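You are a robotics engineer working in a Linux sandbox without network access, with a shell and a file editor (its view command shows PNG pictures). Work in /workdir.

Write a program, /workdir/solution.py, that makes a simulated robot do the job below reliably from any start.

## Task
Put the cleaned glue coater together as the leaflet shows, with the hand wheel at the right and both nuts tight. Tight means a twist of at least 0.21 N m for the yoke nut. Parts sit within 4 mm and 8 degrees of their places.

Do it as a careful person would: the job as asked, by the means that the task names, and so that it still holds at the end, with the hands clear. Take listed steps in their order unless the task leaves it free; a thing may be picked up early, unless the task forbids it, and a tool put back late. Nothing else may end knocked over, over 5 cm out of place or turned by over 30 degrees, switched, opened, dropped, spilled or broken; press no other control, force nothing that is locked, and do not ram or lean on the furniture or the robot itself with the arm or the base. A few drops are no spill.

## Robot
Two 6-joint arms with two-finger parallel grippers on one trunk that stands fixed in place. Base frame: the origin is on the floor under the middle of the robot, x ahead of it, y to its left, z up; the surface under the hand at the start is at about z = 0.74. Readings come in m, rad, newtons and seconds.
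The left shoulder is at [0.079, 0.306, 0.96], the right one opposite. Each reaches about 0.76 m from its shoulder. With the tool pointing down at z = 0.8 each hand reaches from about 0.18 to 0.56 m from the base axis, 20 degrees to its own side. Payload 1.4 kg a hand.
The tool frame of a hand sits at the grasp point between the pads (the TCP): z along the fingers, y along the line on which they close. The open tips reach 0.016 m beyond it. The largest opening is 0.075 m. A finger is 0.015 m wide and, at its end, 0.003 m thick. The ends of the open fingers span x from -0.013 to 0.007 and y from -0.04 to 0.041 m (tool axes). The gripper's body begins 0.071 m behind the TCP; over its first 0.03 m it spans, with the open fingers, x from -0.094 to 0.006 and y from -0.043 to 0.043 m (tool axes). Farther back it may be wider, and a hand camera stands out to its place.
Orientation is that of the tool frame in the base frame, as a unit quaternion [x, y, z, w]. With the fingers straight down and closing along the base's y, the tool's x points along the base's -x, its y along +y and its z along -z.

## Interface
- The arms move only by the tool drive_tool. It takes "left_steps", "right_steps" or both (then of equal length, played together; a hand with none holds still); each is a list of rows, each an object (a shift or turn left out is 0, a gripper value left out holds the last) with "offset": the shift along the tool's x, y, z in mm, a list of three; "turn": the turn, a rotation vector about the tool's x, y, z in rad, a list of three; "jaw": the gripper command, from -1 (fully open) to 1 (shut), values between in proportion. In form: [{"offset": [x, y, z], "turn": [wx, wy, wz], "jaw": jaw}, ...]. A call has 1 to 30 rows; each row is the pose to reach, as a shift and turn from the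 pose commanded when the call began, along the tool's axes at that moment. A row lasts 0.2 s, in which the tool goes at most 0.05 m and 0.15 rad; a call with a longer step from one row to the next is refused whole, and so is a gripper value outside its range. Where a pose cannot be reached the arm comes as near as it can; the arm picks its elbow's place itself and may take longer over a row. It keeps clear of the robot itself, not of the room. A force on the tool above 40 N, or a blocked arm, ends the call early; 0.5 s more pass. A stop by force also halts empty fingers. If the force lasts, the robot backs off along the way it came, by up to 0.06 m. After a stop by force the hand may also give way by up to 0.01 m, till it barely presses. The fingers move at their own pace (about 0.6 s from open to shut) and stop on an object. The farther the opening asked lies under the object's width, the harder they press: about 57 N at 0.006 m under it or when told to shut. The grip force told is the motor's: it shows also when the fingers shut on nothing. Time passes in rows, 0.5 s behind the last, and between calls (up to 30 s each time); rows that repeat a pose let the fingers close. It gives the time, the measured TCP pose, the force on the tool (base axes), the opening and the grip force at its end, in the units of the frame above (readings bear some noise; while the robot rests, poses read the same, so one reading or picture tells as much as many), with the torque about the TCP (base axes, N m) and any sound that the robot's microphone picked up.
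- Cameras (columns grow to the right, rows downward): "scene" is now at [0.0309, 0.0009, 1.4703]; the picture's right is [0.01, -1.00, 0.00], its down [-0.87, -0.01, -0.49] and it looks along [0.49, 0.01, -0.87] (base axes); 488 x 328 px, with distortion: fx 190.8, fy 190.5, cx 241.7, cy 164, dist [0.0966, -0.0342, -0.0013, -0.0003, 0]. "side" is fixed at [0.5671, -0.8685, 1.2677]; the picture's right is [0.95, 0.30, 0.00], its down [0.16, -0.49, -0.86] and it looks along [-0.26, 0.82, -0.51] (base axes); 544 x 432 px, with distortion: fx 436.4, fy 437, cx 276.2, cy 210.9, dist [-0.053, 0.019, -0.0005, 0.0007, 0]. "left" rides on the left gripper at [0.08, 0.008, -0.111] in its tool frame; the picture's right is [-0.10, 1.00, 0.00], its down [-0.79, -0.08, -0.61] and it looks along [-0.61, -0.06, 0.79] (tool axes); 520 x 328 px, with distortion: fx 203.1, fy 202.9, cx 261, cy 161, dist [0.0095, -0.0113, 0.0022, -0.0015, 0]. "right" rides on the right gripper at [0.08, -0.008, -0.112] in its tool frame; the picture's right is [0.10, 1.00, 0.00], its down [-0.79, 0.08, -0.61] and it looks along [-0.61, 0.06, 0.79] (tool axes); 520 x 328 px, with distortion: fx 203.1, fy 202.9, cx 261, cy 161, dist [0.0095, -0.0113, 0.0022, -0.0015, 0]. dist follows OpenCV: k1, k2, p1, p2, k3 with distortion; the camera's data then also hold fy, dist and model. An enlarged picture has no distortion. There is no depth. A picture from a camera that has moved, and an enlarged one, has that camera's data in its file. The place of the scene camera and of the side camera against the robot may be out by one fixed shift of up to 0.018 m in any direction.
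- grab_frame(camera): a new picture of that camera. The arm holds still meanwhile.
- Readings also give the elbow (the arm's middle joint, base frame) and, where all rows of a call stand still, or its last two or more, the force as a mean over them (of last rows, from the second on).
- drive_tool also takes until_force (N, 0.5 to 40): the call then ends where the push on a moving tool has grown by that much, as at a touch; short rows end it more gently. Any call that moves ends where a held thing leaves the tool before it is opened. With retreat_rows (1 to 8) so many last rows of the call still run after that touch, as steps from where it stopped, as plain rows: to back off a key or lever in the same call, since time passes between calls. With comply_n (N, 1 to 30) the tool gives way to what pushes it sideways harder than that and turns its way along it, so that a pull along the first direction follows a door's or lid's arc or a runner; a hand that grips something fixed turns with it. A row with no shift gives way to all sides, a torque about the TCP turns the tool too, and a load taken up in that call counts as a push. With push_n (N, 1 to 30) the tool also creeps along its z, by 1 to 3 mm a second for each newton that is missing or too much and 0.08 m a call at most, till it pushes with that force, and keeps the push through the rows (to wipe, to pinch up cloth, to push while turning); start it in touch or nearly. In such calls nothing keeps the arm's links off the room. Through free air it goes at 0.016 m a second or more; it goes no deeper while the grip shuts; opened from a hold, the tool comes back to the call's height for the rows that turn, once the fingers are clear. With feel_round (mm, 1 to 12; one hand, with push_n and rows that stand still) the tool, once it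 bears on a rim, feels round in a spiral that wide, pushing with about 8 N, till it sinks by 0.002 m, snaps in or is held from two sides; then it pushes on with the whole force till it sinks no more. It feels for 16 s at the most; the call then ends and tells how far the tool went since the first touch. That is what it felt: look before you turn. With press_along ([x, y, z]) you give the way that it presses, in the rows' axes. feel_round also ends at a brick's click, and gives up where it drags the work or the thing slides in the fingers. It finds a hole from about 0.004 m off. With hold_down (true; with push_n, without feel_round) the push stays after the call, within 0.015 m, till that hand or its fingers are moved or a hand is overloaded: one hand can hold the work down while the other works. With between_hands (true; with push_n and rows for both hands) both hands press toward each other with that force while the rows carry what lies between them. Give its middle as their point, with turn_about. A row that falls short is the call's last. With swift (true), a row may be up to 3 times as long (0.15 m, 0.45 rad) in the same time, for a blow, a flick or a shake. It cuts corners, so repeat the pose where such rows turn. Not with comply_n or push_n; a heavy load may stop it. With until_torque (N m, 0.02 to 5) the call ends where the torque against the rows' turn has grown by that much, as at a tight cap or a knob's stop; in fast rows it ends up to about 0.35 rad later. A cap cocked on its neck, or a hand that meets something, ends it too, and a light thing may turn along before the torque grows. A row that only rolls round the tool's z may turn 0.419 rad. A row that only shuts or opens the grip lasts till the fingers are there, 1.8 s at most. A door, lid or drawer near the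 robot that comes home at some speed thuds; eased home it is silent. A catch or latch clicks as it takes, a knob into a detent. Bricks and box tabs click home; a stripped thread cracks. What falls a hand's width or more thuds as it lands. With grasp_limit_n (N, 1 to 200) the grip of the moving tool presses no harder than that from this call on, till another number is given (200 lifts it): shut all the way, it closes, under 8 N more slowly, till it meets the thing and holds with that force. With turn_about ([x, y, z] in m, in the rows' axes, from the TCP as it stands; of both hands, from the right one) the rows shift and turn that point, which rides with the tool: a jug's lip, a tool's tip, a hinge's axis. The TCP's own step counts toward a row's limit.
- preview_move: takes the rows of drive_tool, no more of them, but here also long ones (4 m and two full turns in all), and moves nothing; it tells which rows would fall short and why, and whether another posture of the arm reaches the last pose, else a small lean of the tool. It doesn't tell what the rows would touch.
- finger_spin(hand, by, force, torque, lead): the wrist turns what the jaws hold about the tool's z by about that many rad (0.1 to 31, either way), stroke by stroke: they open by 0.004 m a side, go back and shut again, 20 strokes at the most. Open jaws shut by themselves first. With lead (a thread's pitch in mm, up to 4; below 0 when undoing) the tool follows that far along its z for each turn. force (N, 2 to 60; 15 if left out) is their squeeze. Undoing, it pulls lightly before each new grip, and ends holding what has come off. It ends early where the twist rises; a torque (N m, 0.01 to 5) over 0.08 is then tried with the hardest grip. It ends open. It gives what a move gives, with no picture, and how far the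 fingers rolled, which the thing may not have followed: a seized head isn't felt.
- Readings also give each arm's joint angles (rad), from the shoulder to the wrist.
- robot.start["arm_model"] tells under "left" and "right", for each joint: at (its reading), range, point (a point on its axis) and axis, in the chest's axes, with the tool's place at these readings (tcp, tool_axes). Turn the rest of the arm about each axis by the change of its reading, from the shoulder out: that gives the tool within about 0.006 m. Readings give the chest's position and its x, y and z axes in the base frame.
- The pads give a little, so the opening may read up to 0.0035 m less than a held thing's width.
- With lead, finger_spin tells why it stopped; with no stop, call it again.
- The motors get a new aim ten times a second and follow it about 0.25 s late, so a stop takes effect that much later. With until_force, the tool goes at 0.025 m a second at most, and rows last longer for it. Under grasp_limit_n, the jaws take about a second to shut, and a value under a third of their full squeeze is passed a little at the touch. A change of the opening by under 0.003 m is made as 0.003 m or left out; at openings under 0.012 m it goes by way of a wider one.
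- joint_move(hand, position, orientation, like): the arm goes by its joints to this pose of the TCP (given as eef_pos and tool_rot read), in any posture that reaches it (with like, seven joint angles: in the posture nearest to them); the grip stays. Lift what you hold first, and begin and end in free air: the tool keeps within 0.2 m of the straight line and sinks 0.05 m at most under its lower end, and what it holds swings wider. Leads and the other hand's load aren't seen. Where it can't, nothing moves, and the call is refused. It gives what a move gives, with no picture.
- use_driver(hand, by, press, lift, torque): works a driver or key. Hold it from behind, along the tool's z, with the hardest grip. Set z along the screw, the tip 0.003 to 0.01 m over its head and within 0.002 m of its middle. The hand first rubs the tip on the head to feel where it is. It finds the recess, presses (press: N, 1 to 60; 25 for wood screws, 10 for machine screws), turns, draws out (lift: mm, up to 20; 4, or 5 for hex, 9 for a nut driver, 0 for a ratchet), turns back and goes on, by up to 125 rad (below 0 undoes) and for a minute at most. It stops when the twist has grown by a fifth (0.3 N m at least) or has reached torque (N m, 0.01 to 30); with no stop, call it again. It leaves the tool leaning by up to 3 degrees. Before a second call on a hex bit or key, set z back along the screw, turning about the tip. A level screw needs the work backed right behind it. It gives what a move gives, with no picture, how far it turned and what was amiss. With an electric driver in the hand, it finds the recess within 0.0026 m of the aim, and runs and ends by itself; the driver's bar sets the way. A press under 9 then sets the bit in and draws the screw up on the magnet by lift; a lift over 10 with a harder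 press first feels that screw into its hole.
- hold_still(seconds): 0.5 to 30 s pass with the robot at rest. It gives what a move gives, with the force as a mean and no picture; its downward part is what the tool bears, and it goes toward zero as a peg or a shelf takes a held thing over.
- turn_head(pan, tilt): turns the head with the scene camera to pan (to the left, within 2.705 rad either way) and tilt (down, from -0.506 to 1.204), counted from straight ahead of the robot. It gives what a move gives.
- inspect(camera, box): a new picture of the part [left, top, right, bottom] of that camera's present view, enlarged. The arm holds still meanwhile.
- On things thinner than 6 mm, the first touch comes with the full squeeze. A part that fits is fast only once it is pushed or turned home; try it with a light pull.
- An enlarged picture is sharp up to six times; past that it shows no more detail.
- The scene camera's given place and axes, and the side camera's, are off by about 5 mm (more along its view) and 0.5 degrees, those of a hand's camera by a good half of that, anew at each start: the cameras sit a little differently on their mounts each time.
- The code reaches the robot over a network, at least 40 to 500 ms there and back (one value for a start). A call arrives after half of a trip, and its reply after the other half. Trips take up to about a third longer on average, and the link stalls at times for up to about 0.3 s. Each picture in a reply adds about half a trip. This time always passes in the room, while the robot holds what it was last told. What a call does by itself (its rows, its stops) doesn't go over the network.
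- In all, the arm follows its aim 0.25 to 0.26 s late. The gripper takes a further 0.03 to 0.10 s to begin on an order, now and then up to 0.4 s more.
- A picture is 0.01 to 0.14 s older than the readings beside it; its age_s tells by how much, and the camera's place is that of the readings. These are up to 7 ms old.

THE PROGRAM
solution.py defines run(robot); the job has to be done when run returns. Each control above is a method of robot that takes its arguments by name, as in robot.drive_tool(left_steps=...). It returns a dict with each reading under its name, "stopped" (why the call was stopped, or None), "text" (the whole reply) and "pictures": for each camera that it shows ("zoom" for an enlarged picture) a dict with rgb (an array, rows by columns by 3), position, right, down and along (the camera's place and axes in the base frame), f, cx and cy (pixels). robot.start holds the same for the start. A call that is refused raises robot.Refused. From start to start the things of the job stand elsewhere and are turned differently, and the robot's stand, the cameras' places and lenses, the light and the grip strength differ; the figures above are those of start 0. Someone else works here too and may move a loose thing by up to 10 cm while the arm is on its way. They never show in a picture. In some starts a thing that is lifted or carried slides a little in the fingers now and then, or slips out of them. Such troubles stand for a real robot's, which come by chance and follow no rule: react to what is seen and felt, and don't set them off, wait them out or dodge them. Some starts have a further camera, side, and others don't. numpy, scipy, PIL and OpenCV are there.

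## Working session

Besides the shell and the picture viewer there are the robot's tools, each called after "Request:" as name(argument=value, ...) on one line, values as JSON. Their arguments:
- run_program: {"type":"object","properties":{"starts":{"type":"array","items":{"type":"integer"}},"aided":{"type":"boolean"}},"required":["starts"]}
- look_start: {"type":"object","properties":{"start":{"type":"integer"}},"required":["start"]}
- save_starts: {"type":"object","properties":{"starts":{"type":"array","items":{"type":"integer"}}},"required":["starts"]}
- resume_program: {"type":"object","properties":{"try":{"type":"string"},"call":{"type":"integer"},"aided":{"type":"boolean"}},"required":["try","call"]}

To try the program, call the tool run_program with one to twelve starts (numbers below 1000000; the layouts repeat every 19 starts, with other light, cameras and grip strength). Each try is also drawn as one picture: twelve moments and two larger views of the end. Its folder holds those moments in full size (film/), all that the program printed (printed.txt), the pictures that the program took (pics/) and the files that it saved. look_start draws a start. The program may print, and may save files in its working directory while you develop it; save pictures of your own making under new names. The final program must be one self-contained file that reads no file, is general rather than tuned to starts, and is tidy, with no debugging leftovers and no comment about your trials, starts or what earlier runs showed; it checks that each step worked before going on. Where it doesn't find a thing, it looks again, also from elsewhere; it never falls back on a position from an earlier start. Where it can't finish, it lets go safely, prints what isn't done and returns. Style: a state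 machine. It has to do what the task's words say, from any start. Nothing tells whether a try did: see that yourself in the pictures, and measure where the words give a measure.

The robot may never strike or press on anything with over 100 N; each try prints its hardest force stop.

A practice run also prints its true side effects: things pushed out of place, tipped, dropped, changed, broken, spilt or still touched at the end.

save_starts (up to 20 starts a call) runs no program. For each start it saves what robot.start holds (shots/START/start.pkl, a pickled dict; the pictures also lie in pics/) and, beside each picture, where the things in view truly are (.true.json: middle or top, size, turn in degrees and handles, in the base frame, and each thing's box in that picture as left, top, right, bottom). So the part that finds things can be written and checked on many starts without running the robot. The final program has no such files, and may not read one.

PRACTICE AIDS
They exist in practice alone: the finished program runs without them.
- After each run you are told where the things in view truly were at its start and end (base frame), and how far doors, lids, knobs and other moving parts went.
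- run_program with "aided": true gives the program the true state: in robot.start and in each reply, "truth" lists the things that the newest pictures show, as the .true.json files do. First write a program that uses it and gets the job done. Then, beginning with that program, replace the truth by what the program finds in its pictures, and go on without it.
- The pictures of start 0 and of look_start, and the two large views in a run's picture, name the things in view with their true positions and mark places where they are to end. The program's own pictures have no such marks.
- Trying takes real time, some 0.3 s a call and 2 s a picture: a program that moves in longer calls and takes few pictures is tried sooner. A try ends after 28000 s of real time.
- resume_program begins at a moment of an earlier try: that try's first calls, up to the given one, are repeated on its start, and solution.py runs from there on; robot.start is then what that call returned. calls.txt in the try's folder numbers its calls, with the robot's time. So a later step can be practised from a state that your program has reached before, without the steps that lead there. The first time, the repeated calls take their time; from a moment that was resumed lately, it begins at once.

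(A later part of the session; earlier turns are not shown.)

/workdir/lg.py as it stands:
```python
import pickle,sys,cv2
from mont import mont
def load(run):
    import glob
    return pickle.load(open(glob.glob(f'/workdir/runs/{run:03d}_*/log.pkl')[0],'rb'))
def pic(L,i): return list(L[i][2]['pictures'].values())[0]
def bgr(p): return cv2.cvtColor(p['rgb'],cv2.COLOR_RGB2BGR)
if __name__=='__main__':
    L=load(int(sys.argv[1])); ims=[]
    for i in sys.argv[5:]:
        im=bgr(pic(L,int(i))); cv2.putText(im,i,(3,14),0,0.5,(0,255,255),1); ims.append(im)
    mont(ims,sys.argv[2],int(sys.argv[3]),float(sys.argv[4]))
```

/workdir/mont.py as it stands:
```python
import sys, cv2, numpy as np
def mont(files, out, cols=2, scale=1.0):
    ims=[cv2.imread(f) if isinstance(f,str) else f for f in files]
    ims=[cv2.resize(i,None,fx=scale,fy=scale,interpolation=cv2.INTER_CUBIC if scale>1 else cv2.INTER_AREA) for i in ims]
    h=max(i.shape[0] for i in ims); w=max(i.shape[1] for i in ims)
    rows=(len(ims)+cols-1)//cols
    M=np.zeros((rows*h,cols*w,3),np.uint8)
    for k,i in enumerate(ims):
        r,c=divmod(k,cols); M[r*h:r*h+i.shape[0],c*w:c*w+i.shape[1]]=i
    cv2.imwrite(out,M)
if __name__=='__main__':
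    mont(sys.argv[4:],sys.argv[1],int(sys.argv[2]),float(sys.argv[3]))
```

```bash
cd /workdir && wc -l src/* && cat dev.py && cat ed.py && ls
```

```text
   275 src/a_geom.py
   305 src/b_parts.py
   253 src/c_see.py
   301 src/d_reach.py
   387 src/e_plan.py
   311 src/f_arm.py
   346 src/g_measure.py
   302 src/h_survey.py
   213 src/i_fit.py
   398 src/j_job.py
   109 src/x_dev.py
  3200 total
import glob,sys,pickle,json
_src=''.join(open(f).read() for f in sorted(glob.glob('/workdir/src/[a-z]_*.py')))
open('/workdir/built.py','w').write(_src)
exec(compile(_src,'/workdir/built.py','exec'),globals())
from mont import mont
from lg import load,pic
def draw(view,items,scale=2,screens=(),col=(0,255,255),im=None,crop=None):
    if im is None: im=cv2.resize(cv2.cvtColor(view.rgb,cv2.COLOR_RGB2BGR),None,fx=scale,fy=scale,interpolation=cv2.INTER_CUBIC)
    allp=[]
    for k,(shape,T) in enumerate(items):
        e=Edges(view,shape,T,list(screens)+[(s,p,-0.15e-3) for j,(s,p) in enumerate(items) if j!=k],most=None)
        for p in e.pixels: cv2.circle(im,tuple(int(round(v*8)) for v in ((p+0.5)*scale-0.5)),6,col,-1,cv2.LINE_AA,3)
        allp+=list(e.pixels)
    if crop and allp:
        a=np.array(allp)*scale; lo=np.maximum(a.min(0)-crop,0).astype(int); hi=(a.max(0)+crop).astype(int)
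        im=im[lo[1]:hi[1],lo[0]:hi[0]]
    return im
def tpose(t): return pose(t['centre'],rot(EZ*t['yaw']*DEG))
if __name__=='__main__': open('/workdir/solution.py','w').write(_src.replace('RESUME=None','RESUME=%r'%('/workdir/runs/%s/ck_%s.pkl'%tuple(sys.argv[1:3]) if len(sys.argv)>2 else None)))
def sub(p,*pairs):
    p='/workdir/src/'+p.removesuffix('.py')+'.py'; s=open(p).read()
    for a,b in pairs:
        assert s.count(a)==1,(p,s.count(a),a)
        s=s.replace(a,b)
    open(p,'w').write(s)
def between(p,a,b,new):
    p='/workdir/src/'+p.removesuffix('.py')+'.py'; s=open(p).read(); i=s.index(a); j=s.index(b,i) if b else len(s)
    open(p,'w').write(s[:i]+new+s[j:])
att.sh
bench
body_d.pkl
built.py
cal6.pkl
cal6b.pkl
calib.py
calib2.py
calib3.py
calib4.py
cl.py
conv.py
det.py
detall.sh
dev.py
drift.py
ed.py
ex
fit_finger.py
fit_finger2.py
fit_frame.py
fit_parts.py
fol.py
frame_fit.pkl
grip_view.py
idt.pkl
idt.py
jl.py
kin.py
lagstat.py
layall.sh
layouts.py
lg.py
meas.py
mkb.py
mont.py
notes.sh
pans.py
pics
pk.py
refit.py
res.py
rollfit.py
runs
shapes_p.py
shots
solution.py
src
src_025
src_030
src_032
start0
summ.py
tru.py
twin.py
twin2.py
v
view.py
```

```bash
cd /workdir && cat src/i_fit.py
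```

```text
# ---------------------------------------------------------------- fitting a part

class Fitting:
    """A held part on its way into a seat.  Heights count from the seat; axes are the frame's."""

    SHIFTS = [0.7 * MM * np.sqrt(k) * rot(2.4 * k * EZ)[0, :2] for k in range(14)]
    SPIRAL = 7 * np.pi * np.sqrt(np.arange(1, 79) / 78)
    WEIGHT = 1.8

    def __init__(self, arm, bench, leg):
        self.arm, self.bench, self.seat = arm, bench, leg.goal.seat
        self.drop = leg.goal.drop_for(leg.leave)
        self.at = self.seat.home(inv(bench.frame.T) @ leg.leave @ arm.grip)
        if self.seat.kind is SLEEVE:
            pins = [apply(inv(bench.frame.T), t.place) for t in bench.things if t.kind is UPPER]
            self.at[:2, 3] = min(pins, key=lambda pin: norm(pin - self.at[:3, 3]))[:2]
        self.foot = np.r_[self.at[:2, 3], self.seat.kind.lowest(self.at)]
        self.deep = min(0.55 * self.seat.mouth, 4 * MM)

    def over(self, height, shift=(0, 0), lean=(0, 0), spin=0):
        """The tool pose that holds the part so high, shifted, leaning and turned."""
        leaning = about(self.foot, rot(np.r_[lean, spin])) @ self.at
        return self.bench.frame.T @ shifted(leaning, np.r_[shift, height]) @ inv(self.arm.grip)

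    def push(self, x, y, z):
        return self.bench.frame.T[:3, :3] @ (x, y, z)

    @property
    def offset(self):
        """Where the part's foot is, from its place in the seat."""
        return apply(inv(self.bench.frame.T) @ self.arm.load @ inv(self.at), self.foot) - self.foot

    def look(self, spread):
        """Measures the part in the fingers, and the frame."""
        arm, bench = self.arm, self.bench
        views = [arm.look(extent(self.seat.kind.shape, arm.load), 10 * MM)]
        measure_grip(arm, bench, views[0], 1 * MM)
        if not sight_frame(arm, bench, views, spread):
            raise Trouble("the frame does not show where it was")

    def approaches(self):
        """The shifts and leans in which the gripper has room at the mouth, the larger leans first."""
        arm, seat = self.arm, self.seat
        cloud, ways = self.bench.cloud([arm.held]), []
        for size, corner in itertools.product((1, 0.6, 0.25), np.array([(1, 1), (-1, -1), (1, -1), (-1, 1)])):
            aside, lean = seat.aside * corner, seat.lean * corner[::-1] * size
            tools = np.array([self.over(seat.mouth + h * MM, aside * s, lean) for h, s in ((6, 1), (0, 1), (-3, 0))])
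            apart = self.bench.clearance(arm.linkage, tools, arm.gap, cloud)[0].min()
            slack = arm.linkage.slack(arm.linkage.joints(tools)).min()
            if apart > 1.5 * MM and slack > 0.02 and not any(np.allclose(aside, w[0]) for w in ways):
                ways.append((aside, lean))
        return ways or [(seat.aside * s, (0, 0)) for s in SIDES]

    @property
    def depth(self):
        """How far the part has gone into its guides."""
        return self.seat.mouth - self.offset[2]

    def stir(self, shift):
        """Rests the part lightly on its guides and slides it round in a widening spiral till it sinks."""
        arm, low, rub = self.arm, self.seat.mouth - 1 * MM, self.seat.rub
        hover = self.over(low + 4.5 * MM, shift)
        arm.move(hover, pace=2 * MM)
        arm.settle(hover, 1 * MM)
        a = self.offset
        arm.press((self.over(low, shift), NO_PUSH), (self.over(low, shift), -self.WEIGHT * EZ), pace=1 * MM)
        note("  stir", np.array(shift) / MM, *[(v - self.seat.mouth * EZ) / MM for v in (a, self.offset)])
        for angles in np.split(self.SPIRAL, 6):
            if self.depth > self.deep:
                break
            stages = []
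            for angle in angles:
                out, along = rot(EZ * angle)[:2, :2].T
                spot = shift + out * angle * 0.23 * MM
                stages.append((self.over(low, spot, spin=1.2 * DEG * np.sin(2.4 * angle)),
                               self.WEIGHT * self.push(*rub * along, -1)))
            arm.press(*stages)
            note("    at", spot / MM, (self.offset - self.seat.mouth * EZ) / MM, (spot - self.offset[:2]) @ along / MM)

    def catch(self, aside, lean):
        """Sets the part on its guides, slides it till an edge catches, and rights it."""
        arm, mouth = self.arm, self.seat.mouth
        x, y = -np.sign(aside) * self.seat.shove
        hover = self.over(mouth + 6 * MM, aside, lean)
        arm.move(self.over(mouth + 9 * MM), hover, pace=4 * MM)
        arm.settle(hover)
        arm.press((self.over(mouth - 3 * MM, aside, lean), NO_PUSH), pace=2 * MM)
        arm.press((self.over(mouth - 3 * MM, -aside / 3, lean), self.push(x, y, -1)), pace=1 * MM)
        arm.press((self.over(mouth - 4 * MM, -aside / 3), self.push(x / 2, y / 2, -2)),
                  (self.over(max(mouth - 14 * MM, self.drop - 3 * MM)), NO_PUSH))
        note("  catch", aside / MM, np.array(lean) / DEG, (self.offset - mouth * EZ) / MM)

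    def descend(self):
        """Takes the part past the studs to just above its guides."""
        arm, seat = self.arm, self.seat
        for shift in self.SHIFTS[:1] + self.SHIFTS[5:10]:
            arm.settle(self.over(seat.clear, shift))
            arm.press((self.over(seat.mouth + 9 * MM, shift), NO_PUSH), pace=4 * MM)
            note("  descend", (self.offset - seat.mouth * EZ) / MM)
            if self.offset[2] < seat.mouth + 15 * MM:
                return
            arm.press((self.over(seat.clear, self.offset[:2]), NO_PUSH))
            self.look(1.5 * MM)
        raise Trouble(f"the {seat.kind.name} does not get past the studs")

    def enter(self):
        """Brings the part from above into its guides."""
        arm, seat = self.arm, self.seat
        arm.travel(self.bench, self.over(seat.clear))
        self.look(2.5 * MM)
        self.descend()
        for attempt, shift in enumerate(self.SHIFTS):
            self.look(1 * MM)
            catches, stirs = divmod(attempt, seat.stirs + 1)
            if stirs < seat.stirs:
                self.stir(shift)
            else:
                ways = self.approaches()
                self.catch(*ways[(seat.tries + catches) % len(ways)])
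            if self.depth > self.deep - 1.5 * MM:
                arm.relax()
                self.look(1.5 * MM)
                note("  depth", (self.offset - seat.mouth * EZ) / MM, mm(step_between(self.bench.frame.T @ self.at, arm.load))[3:])
                if self.depth > self.deep and norm(self.offset[:2]) < 4.5 * MM:
                    return
            arm.press((self.over(seat.mouth + 7 * MM, self.offset[:2]), NO_PUSH))
        raise Trouble(f"the {seat.kind.name} does not go in")

    def lower(self):
        """Takes the part down its guides to where it is let go."""
        arm, seat = self.arm, self.seat
        for force in (1, 2):
            if self.offset[2] > self.drop + 1.7 * force * MM:
                out = self.push(seat.outward * force, 0, 0)
                arm.press((self.over(min(self.offset[2], self.drop + 9 * MM)), out),
                          (self.over(self.drop - 1 * MM), out - 1.5 * force * EZ * (self.drop == 0)), pace=3 * MM)
                note("  down", self.drop / MM, self.offset / MM)
                arm.relax()


class Screwing:
    """A nut on its stud, and the strokes in which an arm turns it."""

    PITCH = 1.25 * MM
    TIGHT = 0.45

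    def __init__(self, arm, bench, seat, tools):
        self.arm, self.bench, self.nut, self.tools = arm, bench, seat.thing, tools
        self.home = bench.frame.T @ seat.at
        self.height = self.nut.place[2] - self.home[2, 3]
        self.advance = self.PITCH * (len(tools) - 1) * STROKE_STEP / (2 * np.pi)
        self.running = [0.12]

    def path(self, above=0.0):
        return self.arm.linkage.joints(shifted(self.tools, (max(self.height, 0) + above) * EZ))

    def look(self):
        """Measures how high the nut stands."""
        arm, bench, nut = self.arm, self.bench, self.nut
        nut.T = shifted(self.home, self.height * EZ)
        views = [arm.look(extent(NUT.shape, nut.T), 10 * MM)]
        if sight_frame(arm, bench, views, 2 * MM):
            known = prior((0.6 * MM, 0.6 * MM, 2 * MM), 1 * DEG)
            found = fit(views[:1], [(NUT.shape, ALONE)], nut.T, known, 5 * MM, screens_near(bench, nut))
            note("nut", found.share, (found.T[2, 3] - self.home[2, 3]) / MM)
            if found.share > 0.3:
                self.height = found.T[2, 3] - self.home[2, 3]

    def turn(self, path, first, last):
        """Turns the gripped nut along a part of the stroke; gives the torque beyond that of free running."""
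        self.arm.follow(path[first + 1:last + 1], np.tile(-EZ, (last - first, 1)))
        return -self.arm.twist(self.nut.place, np.sign(path[last] - path[last - 1])) - np.median(self.running)

    def stroke(self):
        """Grips the nut and turns it, near its seat in small steps; tells whether it is tight."""
        arm, path = self.arm, self.path()
        arm.set_jaws(0.0)
        if not 25 * MM < arm.gap < 31 * MM:
            raise Trouble("the nut is not between the fingers")
        at, torque, free = 0, 0.0, int((self.height - 0.9 * MM) / self.advance * (len(path) - 1))
        while at < len(path) - 1 and torque < self.TIGHT:
            until = min(at + 1 if torque > 0.15 else max(free, at + 2), len(path) - 1)
            at, torque = until, self.turn(path, at, until)
            note("  turn", at, torque, self.height / MM, mm(step_between(arm.linkage.tool(path[at]), arm.tool)))
        if free >= at and torque < 0.2:
            self.running.append(torque + np.median(self.running))
        arm.set_jaws(STROKE_OPENING)
        self.height -= self.advance * at / (len(path) - 1)
        return at, torque >= self.TIGHT

    def tighten(self):
        """Runs the nut down till it holds against a fresh stroke from the start."""
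        arm, at = self.arm, len(self.tools) // 2
        arm.opening = STROKE_OPENING
        arm.travel(self.bench, backed(shifted(self.tools[at], self.height * EZ), 40 * MM))
        self.look()
        arm.move(shifted(self.tools[at], self.height * EZ))
        turned = 0.0
        for count in itertools.count(1):
            arm.follow(np.vstack([self.path(3 * MM)[at::-1], self.path()[[0, 0]]]))
            at, tight = self.stroke()
            turned += self.advance
            if tight or count % 3 == 0 or self.height < 2.5 * MM:
                self.look()
            tight &= at <= 4 and self.height < 1.7 * MM
            if tight or turned > 20 * MM:
                break
        arm.move(backed(arm.tool, STAND_OFF))
        self.nut.T = shifted(self.home, max(self.height, 0) * EZ)
        if not tight:
            raise Trouble("a nut does not get tight")
```

```bash
cd /workdir && cat src/f_arm.py
```

```text
# ---------------------------------------------------------------- moving an arm

NO_PUSH = np.zeros(3)


class Trouble(Exception):
    """A step did not go as it should."""


class Lost(Trouble):
    """A thing is not where it was."""

    def __init__(self, message, thing=None):
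        super().__init__(message)
        self.thing = thing


class Slipped(Trouble):
    """The fingers have shut further on what they held."""


class NoWay(Trouble):
    """The arm cannot get where it should go; nothing has moved."""


def box_round(camera, points, margin):
    """The part of a camera's picture that shows these points with a margin (m)."""
    pixels, depth = camera.project(points)
    spare = (margin * camera.f / depth)[:, None] * (1 + ((pixels - camera.centre) / camera.f) ** 2)
    low, high = (np.clip(p, 0, camera.size) for p in ((pixels - spare).min(0), (pixels + spare).max(0)))
    half = camera.size * max(((high - low) / camera.size).max(), 1 / 6) / 2
    middle = np.clip((low + high) / 2, half, camera.size - half)
    return [int(round(v)) for v in np.r_[middle - half, middle + half]]


def bent(q):
    """Joint angles, drawn in where the elbow is too straight for the robot to follow them."""
    return q + np.maximum(LEAST_BEND - q[..., 2:3], 0) * (0, -0.49, 1, -0.51, 0, 0)


class Arm:
    """An arm with soft, rubbing joints, its gripper and its camera.

    Poses are true ones.  The aims sent to the robot lie beyond them by what
    friction and loads take away, and the links trail the motors by their play.
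    """

    STIFFNESS = np.array([80.0, 80.0, 80.0, 10.0, 10.0, 10.0])
    PLAY = np.array([2.4, 0.8, 0.3, 0.1, 1.3, 0.7]) * 1e-3
    LAG = np.array([[-7, -18, -16, -13, -13, -11], [6.5, 20, 10, 13, 12, 10]]) * 1e-3
    PARKED = np.array([-1.05, -0.25, 1.85, 1.05, np.pi / 2, 0.0])

    def __init__(self, robot, hand):
        self.robot, self.hand = robot, hand
        self.linkage = Linkage(hand)
        self.lag = self.LAG.copy()
        self.opening = WIDEST
        self.held = self.grip = self.aim = self.other = None
        self.push, self.held_gap = NO_PUSH, 0.0
        self.q = self.motors = np.zeros(6)
        self._read(robot.start)
        self.camera = View(robot.start["pictures"][hand])
        self.mount = self.read_mount = inv(self.linkage.read_tool(self.motors)) @ self.camera.T

    def _trail(self, motors):
        self.motors, self.q = motors, np.clip(self.q, motors - self.PLAY, motors + self.PLAY)

    def _read(self, reply):
        self._trail(np.delete(np.array(reply[self.hand + "_joint angles"], float), 2))
        self.gap = float(reply[self.hand + "_finger_gap"])
        self.text = reply["text"]
        self.stopped = reply["stopped"] or ("out of reach" if "hand out of reach" in self.text else None)

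    @property
    def tool(self):
        return self.linkage.tool(self.q)

    @property
    def load(self):
        """Pose of the held part."""
        return self.tool @ self.grip

    @property
    def parked(self):
        return np.abs(self.q - self.PARKED).max() < 0.2

    def _ask(self, control, **arguments):
        try:
            self._read(control(**arguments))
        except self.robot.Refused as refusal:
            raise Trouble(f"a move was refused: {refusal}")
        if self.stopped:
            self.other.aim = None

    def _take_over(self):
        """Makes the commanded pose a known one, as it is not at the start or after a stop of either arm."""
        aim = self.q + self.lag.mean(0) + self._yielding(self.q, NO_PUSH)
        T = self.linkage.read_tool(aim)
        self._ask(self.robot.joint_move, hand=self.hand, position=T[:3, 3].tolist(),
                  orientation=Rotation.from_matrix(T[:3, :3]).as_quat().tolist())
        self.aim, self.push = aim, NO_PUSH

    def _rows(self, aims):
        """Splits a series of joint aims into calls whose rows keep the limits."""
        aims = np.vstack([self.aim, aims])
        while True:
            tools = self.linkage.read_tool(aims)
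            steps = inv(tools[:-1]) @ tools[1:]
            long = np.flatnonzero((np.linalg.norm(steps[:, :3, 3], axis=1) > 0.048)
                                  | (np.trace(steps, axis1=1, axis2=2) < 2 + 2 * np.cos(0.145)))
            if not len(long):
                return [aims[k:k + 30] for k in range(1, len(aims), 30)]
            aims = np.insert(aims, long + 1, (aims[long] + aims[long + 1]) / 2, axis=0)

    def _drive(self, aims, **options):
        jaw = float(np.clip(1 - 2 * self.opening / WIDEST, -1, 1))
        for part in self._rows(np.clip(aims, LIMITS[:, 0] + 0.004, LIMITS[:, 1] - 0.004)):
            back = inv(self.linkage.read_tool(self.aim))
            steps = back @ self.linkage.read_tool(part)
            rows = [{"offset": (T[:3, 3] / MM).tolist(), "turn": rotvec(T).tolist(), "jaw": jaw} for T in steps]
            self._ask(self.robot.drive_tool, **{self.hand + "_steps": rows}, **options)
            self.aim = None if self.stopped else part[-1]
            if self.held and self.gap < self.held_gap - 4 * MM:
                self.held_gap = self.gap
                raise Slipped(f"the {self.held.kind.name} has slipped")
            if self.stopped:
                raise Trouble(f"the {self.hand} arm was stopped: {self.stopped}")

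    def _yielding(self, q, push):
        """How far the joints give under the held part's weight and a push (N) through it."""
        T = self.linkage.read_tool(q)
        if self.held:
            push, T = push + 9.81 * self.held.kind.mass * EZ, T @ self.grip
        return self.linkage.jacobian(q, T[:3, 3])[:3].T @ push / self.STIFFNESS if push.any() else 0.0

    def _lead(self, path, pushes):
        """Drives along a path; gives the way that each joint went last, and from where."""
        if self.aim is None:
            self._take_over()
        around = np.vstack([self.q, path, path[-1]])
        moving = np.ptp(around, axis=0) > 2e-3
        way, since, aims = np.zeros(6), self.q, []
        for k, (q, push) in enumerate(zip(path, pushes)):
            ahead = around[k + 2] - around[k]
            new = np.where(moving & (np.abs(ahead) > 3e-4), np.sign(ahead), way)
            since, way = np.where(new * way < 0, around[k], since), new
            aims.append(q + self.lag.mean(0) + way * (self.lag[1] - self.lag[0]) / 2 + self._yielding(q, push))
        self.push = pushes[-1]
        self._drive(aims + aims[-1:])
        self.q = np.clip(since, self.motors - self.PLAY, self.motors + self.PLAY)
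        return way, since

    def follow(self, path, pushes=None):
        """Takes the joints through a row of angles each; without pushes it learns their lag."""
        path = bent(np.asarray(path))
        if pushes is not None:
            self._lead(path, pushes)
            return
        known = self.lag
        for rows in (path, path[-1:], path[-1:]):
            way, since = self._lead(rows, np.zeros((len(rows), 3)))
            short = np.clip(path[-1] - self.q, -0.012, 0.012) * (way * (path[-1] - since) > 3e-3)
            self.lag = np.clip(self.lag + short * np.where(np.array([[-1], [1]]) == way, 0.55, 0.2),
                               self.LAG - 0.022, self.LAG + 0.022)
            if norm(self.linkage.tool(path[-1])[:3, 3] - self.tool[:3, 3]) < 15 * MM:
                return
        self.lag = known
        raise Trouble(f"something is in the {self.hand} arm's way")

    def _line(self, poses, pace, least):
        """Joint angles along straight lines through the poses, and how far along each row is."""
        way, along = [], []
        for k, (A, B) in enumerate(zip([self.tool, *poses], poses)):
            step = step_between(A, B)
            count = int(max(norm(step[:3]) / pace, 0.15 * norm(step[3:]) / pace, least[k])) + 1
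            way += [nudged(A, step * (n + 1) / count) for n in range(count)]
            along += [k + (n + 1) / count for n in range(count)]
        path = np.array([self.linkage.joints_near(T) for T in way])
        if self.linkage.slack(path).min() < min(-0.035, self.linkage.slack(self.q) - 0.01):
            raise NoWay(f"the {self.hand} arm cannot reach where it should go")
        return path, along

    def move(self, *poses, pace=8 * MM):
        """Moves the tool through free air, along straight lines through the poses."""
        self.follow(self._line(poses, pace, [0] * len(poses))[0])

    def press(self, *stages, pace=3 * MM):
        """Moves the tool where it may touch; each stage is a pose and the push (N) to have there."""
        pushes = np.vstack([self.push] + [push for _, push in stages])
        path, along = self._line([T for T, _ in stages], pace, np.linalg.norm(np.diff(pushes, axis=0), axis=1))
        self.follow(path, np.transpose([np.interp(along, range(len(pushes)), p) for p in pushes.T]))

    def relax(self):
        """Stops pressing, and stays where it is."""
        self.press((self.tool, NO_PUSH))

    def settle(self, T, within=1.2 * MM):
        """Works off what a move has left between the tool and a pose."""
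        for _ in range(3):
            miss = step_between(self.tool, T)
            if norm(miss[:3]) < within and norm(miss[3:]) < within / 0.08:
                break
            self.move(T)

    def set_jaws(self, opening, limit=200):
        """Moves the fingers, which press with the limit (N) at most."""
        self.opening = opening
        if self.aim is None:
            self._take_over()
        self._drive([self.aim] * 3, grasp_limit_n=limit)

    def twist(self, point, way):
        """The torque about the upright through a point that the joints' give tells, after a move this way."""
        given = self.aim - self.q - self.lag.mean(0) - way * (self.lag[1] - self.lag[0]) / 2
        noise = np.array([0.4, 0.6, 0.6, 0.05, 0.05, 0.04])
        slopes = self.linkage.jacobian(self.q, self.linkage.read_tool(self.q)[:3] @ inv(self.tool) @ np.r_[point, 1])
        slopes = slopes / noise
        known = np.diag(np.array([5.0, 5.0, 5.0, 0.15, 0.15, 1.0]) ** -2)
        return np.linalg.solve(slopes @ slopes.T + known, slopes @ (given * self.STIFFNESS / noise))[5]

    def look(self, points, margin):
        """An enlarged picture of these points."""
        self.camera.T = self.tool @ self.mount
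        picture = self.robot.inspect(camera=self.hand, box=box_round(self.camera, points, margin))
        picture = picture["pictures"]["zoom"]
        self._trail(self.linkage.read_joints(camera_pose(picture) @ inv(self.read_mount)))
        return View(picture, self.tool @ self.mount, gripper_screens(self.tool, self.gap))

    def _room(self, bench, path, cloud, tree, wanted):
        """The least room that gripper, arm and held part have at each row of a path."""
        tools = self.linkage.tool(np.asarray(path))
        gap = self.gap if self.held else max(self.gap, self.opening)
        apart, above = bench.clearance(self.linkage, tools, gap, cloud)
        if wanted > Field.FAR:
            apart = np.where(apart < Field.FAR - MM, apart, tree.query(gripper_corners(tools, gap))[0].min(1))
        room = np.minimum(apart, above)
        if self.held:
            points = self.held.kind.cloud[::max(1, len(self.held.kind.cloud) // 250)]
            points = np.array([apply(T @ self.grip, points) for T in tools])
            apart = tree.query(points, distance_upper_bound=0.03)[0] - 2 * MM
            room = np.minimum(room, np.minimum(apart, points[..., 2] - bench.ground(points)).min(1))
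        return room

    def _lifted(self, q, height, tuck):
        """A posture like q with the tool at least so high, and drawn toward the shoulder."""
        T = self.linkage.tool(q)
        inward = unit((self.linkage.shoulder - T[:3, 3]) * (1, 1, 0))
        q = bent(self.linkage.joints(shifted(T, max(height - T[2, 3], 0) * EZ + tuck * inward)))
        return np.clip(q, LIMITS[:, 0] + 0.05, LIMITS[:, 1] - 0.05)

    def _spaced(self, postures):
        """Rows of joint angles that lead through the postures, slower at both ends."""
        path = [postures[0]]
        for a, b in zip(postures, postures[1:]):
            step = step_between(self.linkage.read_tool(a), self.linkage.read_tool(b))
            size = max(norm(step[:3]) / 0.028, np.abs(b - a).max() / 0.11)
            path += list(np.linspace(a, b, int(np.ceil(size)) + 1)[1:])
        if len(path) > 1:
            path[1:1] = [0.65 * path[0] + 0.35 * path[1]]
            path[-1:-1] = [path[-1] + share * (path[-2] - path[-1]) for share in (0.45, 0.15)]

    def route(self, bench, goal, wanted=22 * MM):
        """The lowest way to a posture that keeps the wanted room, or else the roomiest, in shorter rows."""
        cloud = bench.cloud([self.held])
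        tree = cKDTree(cloud[::2], balanced_tree=False)
        ends = self._room(bench, [self.q, goal], cloud, tree, wanted) - 1.5 * MM
        places = [self.linkage.tool(q)[:3, 3] for q in (self.q, goal)]
        best, least = None, -np.inf
        tucks = ((0,), (0, 0.06), (0, 0.14), (0.06,), (0.14,))
        for tuck, height in itertools.product(tucks, (0, 0.84, 0.88, 0.92, 0.96, 1.0, 1.05)):
            ups = [[self._lifted(q, height, t) for t in tuck] for q in (self.q, goal)]
            path = self._spaced([self.q, *ups[0], *ups[1][::-1], goal])
            tips = self.linkage.tool(path)[:, :3, 3]
            need = np.min([end + 0.25 * np.linalg.norm(tips - p, axis=1) for end, p in zip(ends, places)], 0)
            room = self._room(bench, path, cloud, tree, wanted)
            spare = (room - np.minimum(need, wanted)).min()
            if spare >= 0:
                return path
            if spare > least and (spare > -0.6 * wanted or room.min() > min(ends.min(), wanted - 18 * MM)):
                best, least = path, spare
        if best is None:
            raise NoWay(f"the {self.hand} arm finds no free way")
        return np.linspace(best[:-1], best[1:], 3, axis=1)[:, 1:].reshape(-1, 6)

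    def travel(self, bench, T):
        if norm(T[:3, 3] - self.tool[:3, 3]) > 0.06 or angle_between(T, self.tool) > 20 * DEG:
            self.linkage.drift = np.eye(4)
        self.follow(self.route(bench, self.linkage.joints_near(T)))

    def rise(self):
        """Parks the arm by a way high above the table."""
        self.follow(self._spaced([self.q, self._lifted(self.q, 1.02, 0), self.PARKED]))

    def park(self, bench):
        self.linkage.drift = np.eye(4)
        if not self.parked:
            try:
                self.follow(self.route(bench, self.PARKED))
            except NoWay:
                self.rise()

    def withdraw(self, by=STAND_OFF):
        """Takes the empty fingers back the way they came, or else upward."""
        for T in (backed(self.tool, by), shifted(backed(self.tool, by / 2), by / 2 * EZ), backed(self.tool, by / 2)):
            try:
                return self.move(T)
            except NoWay:
                continue
```

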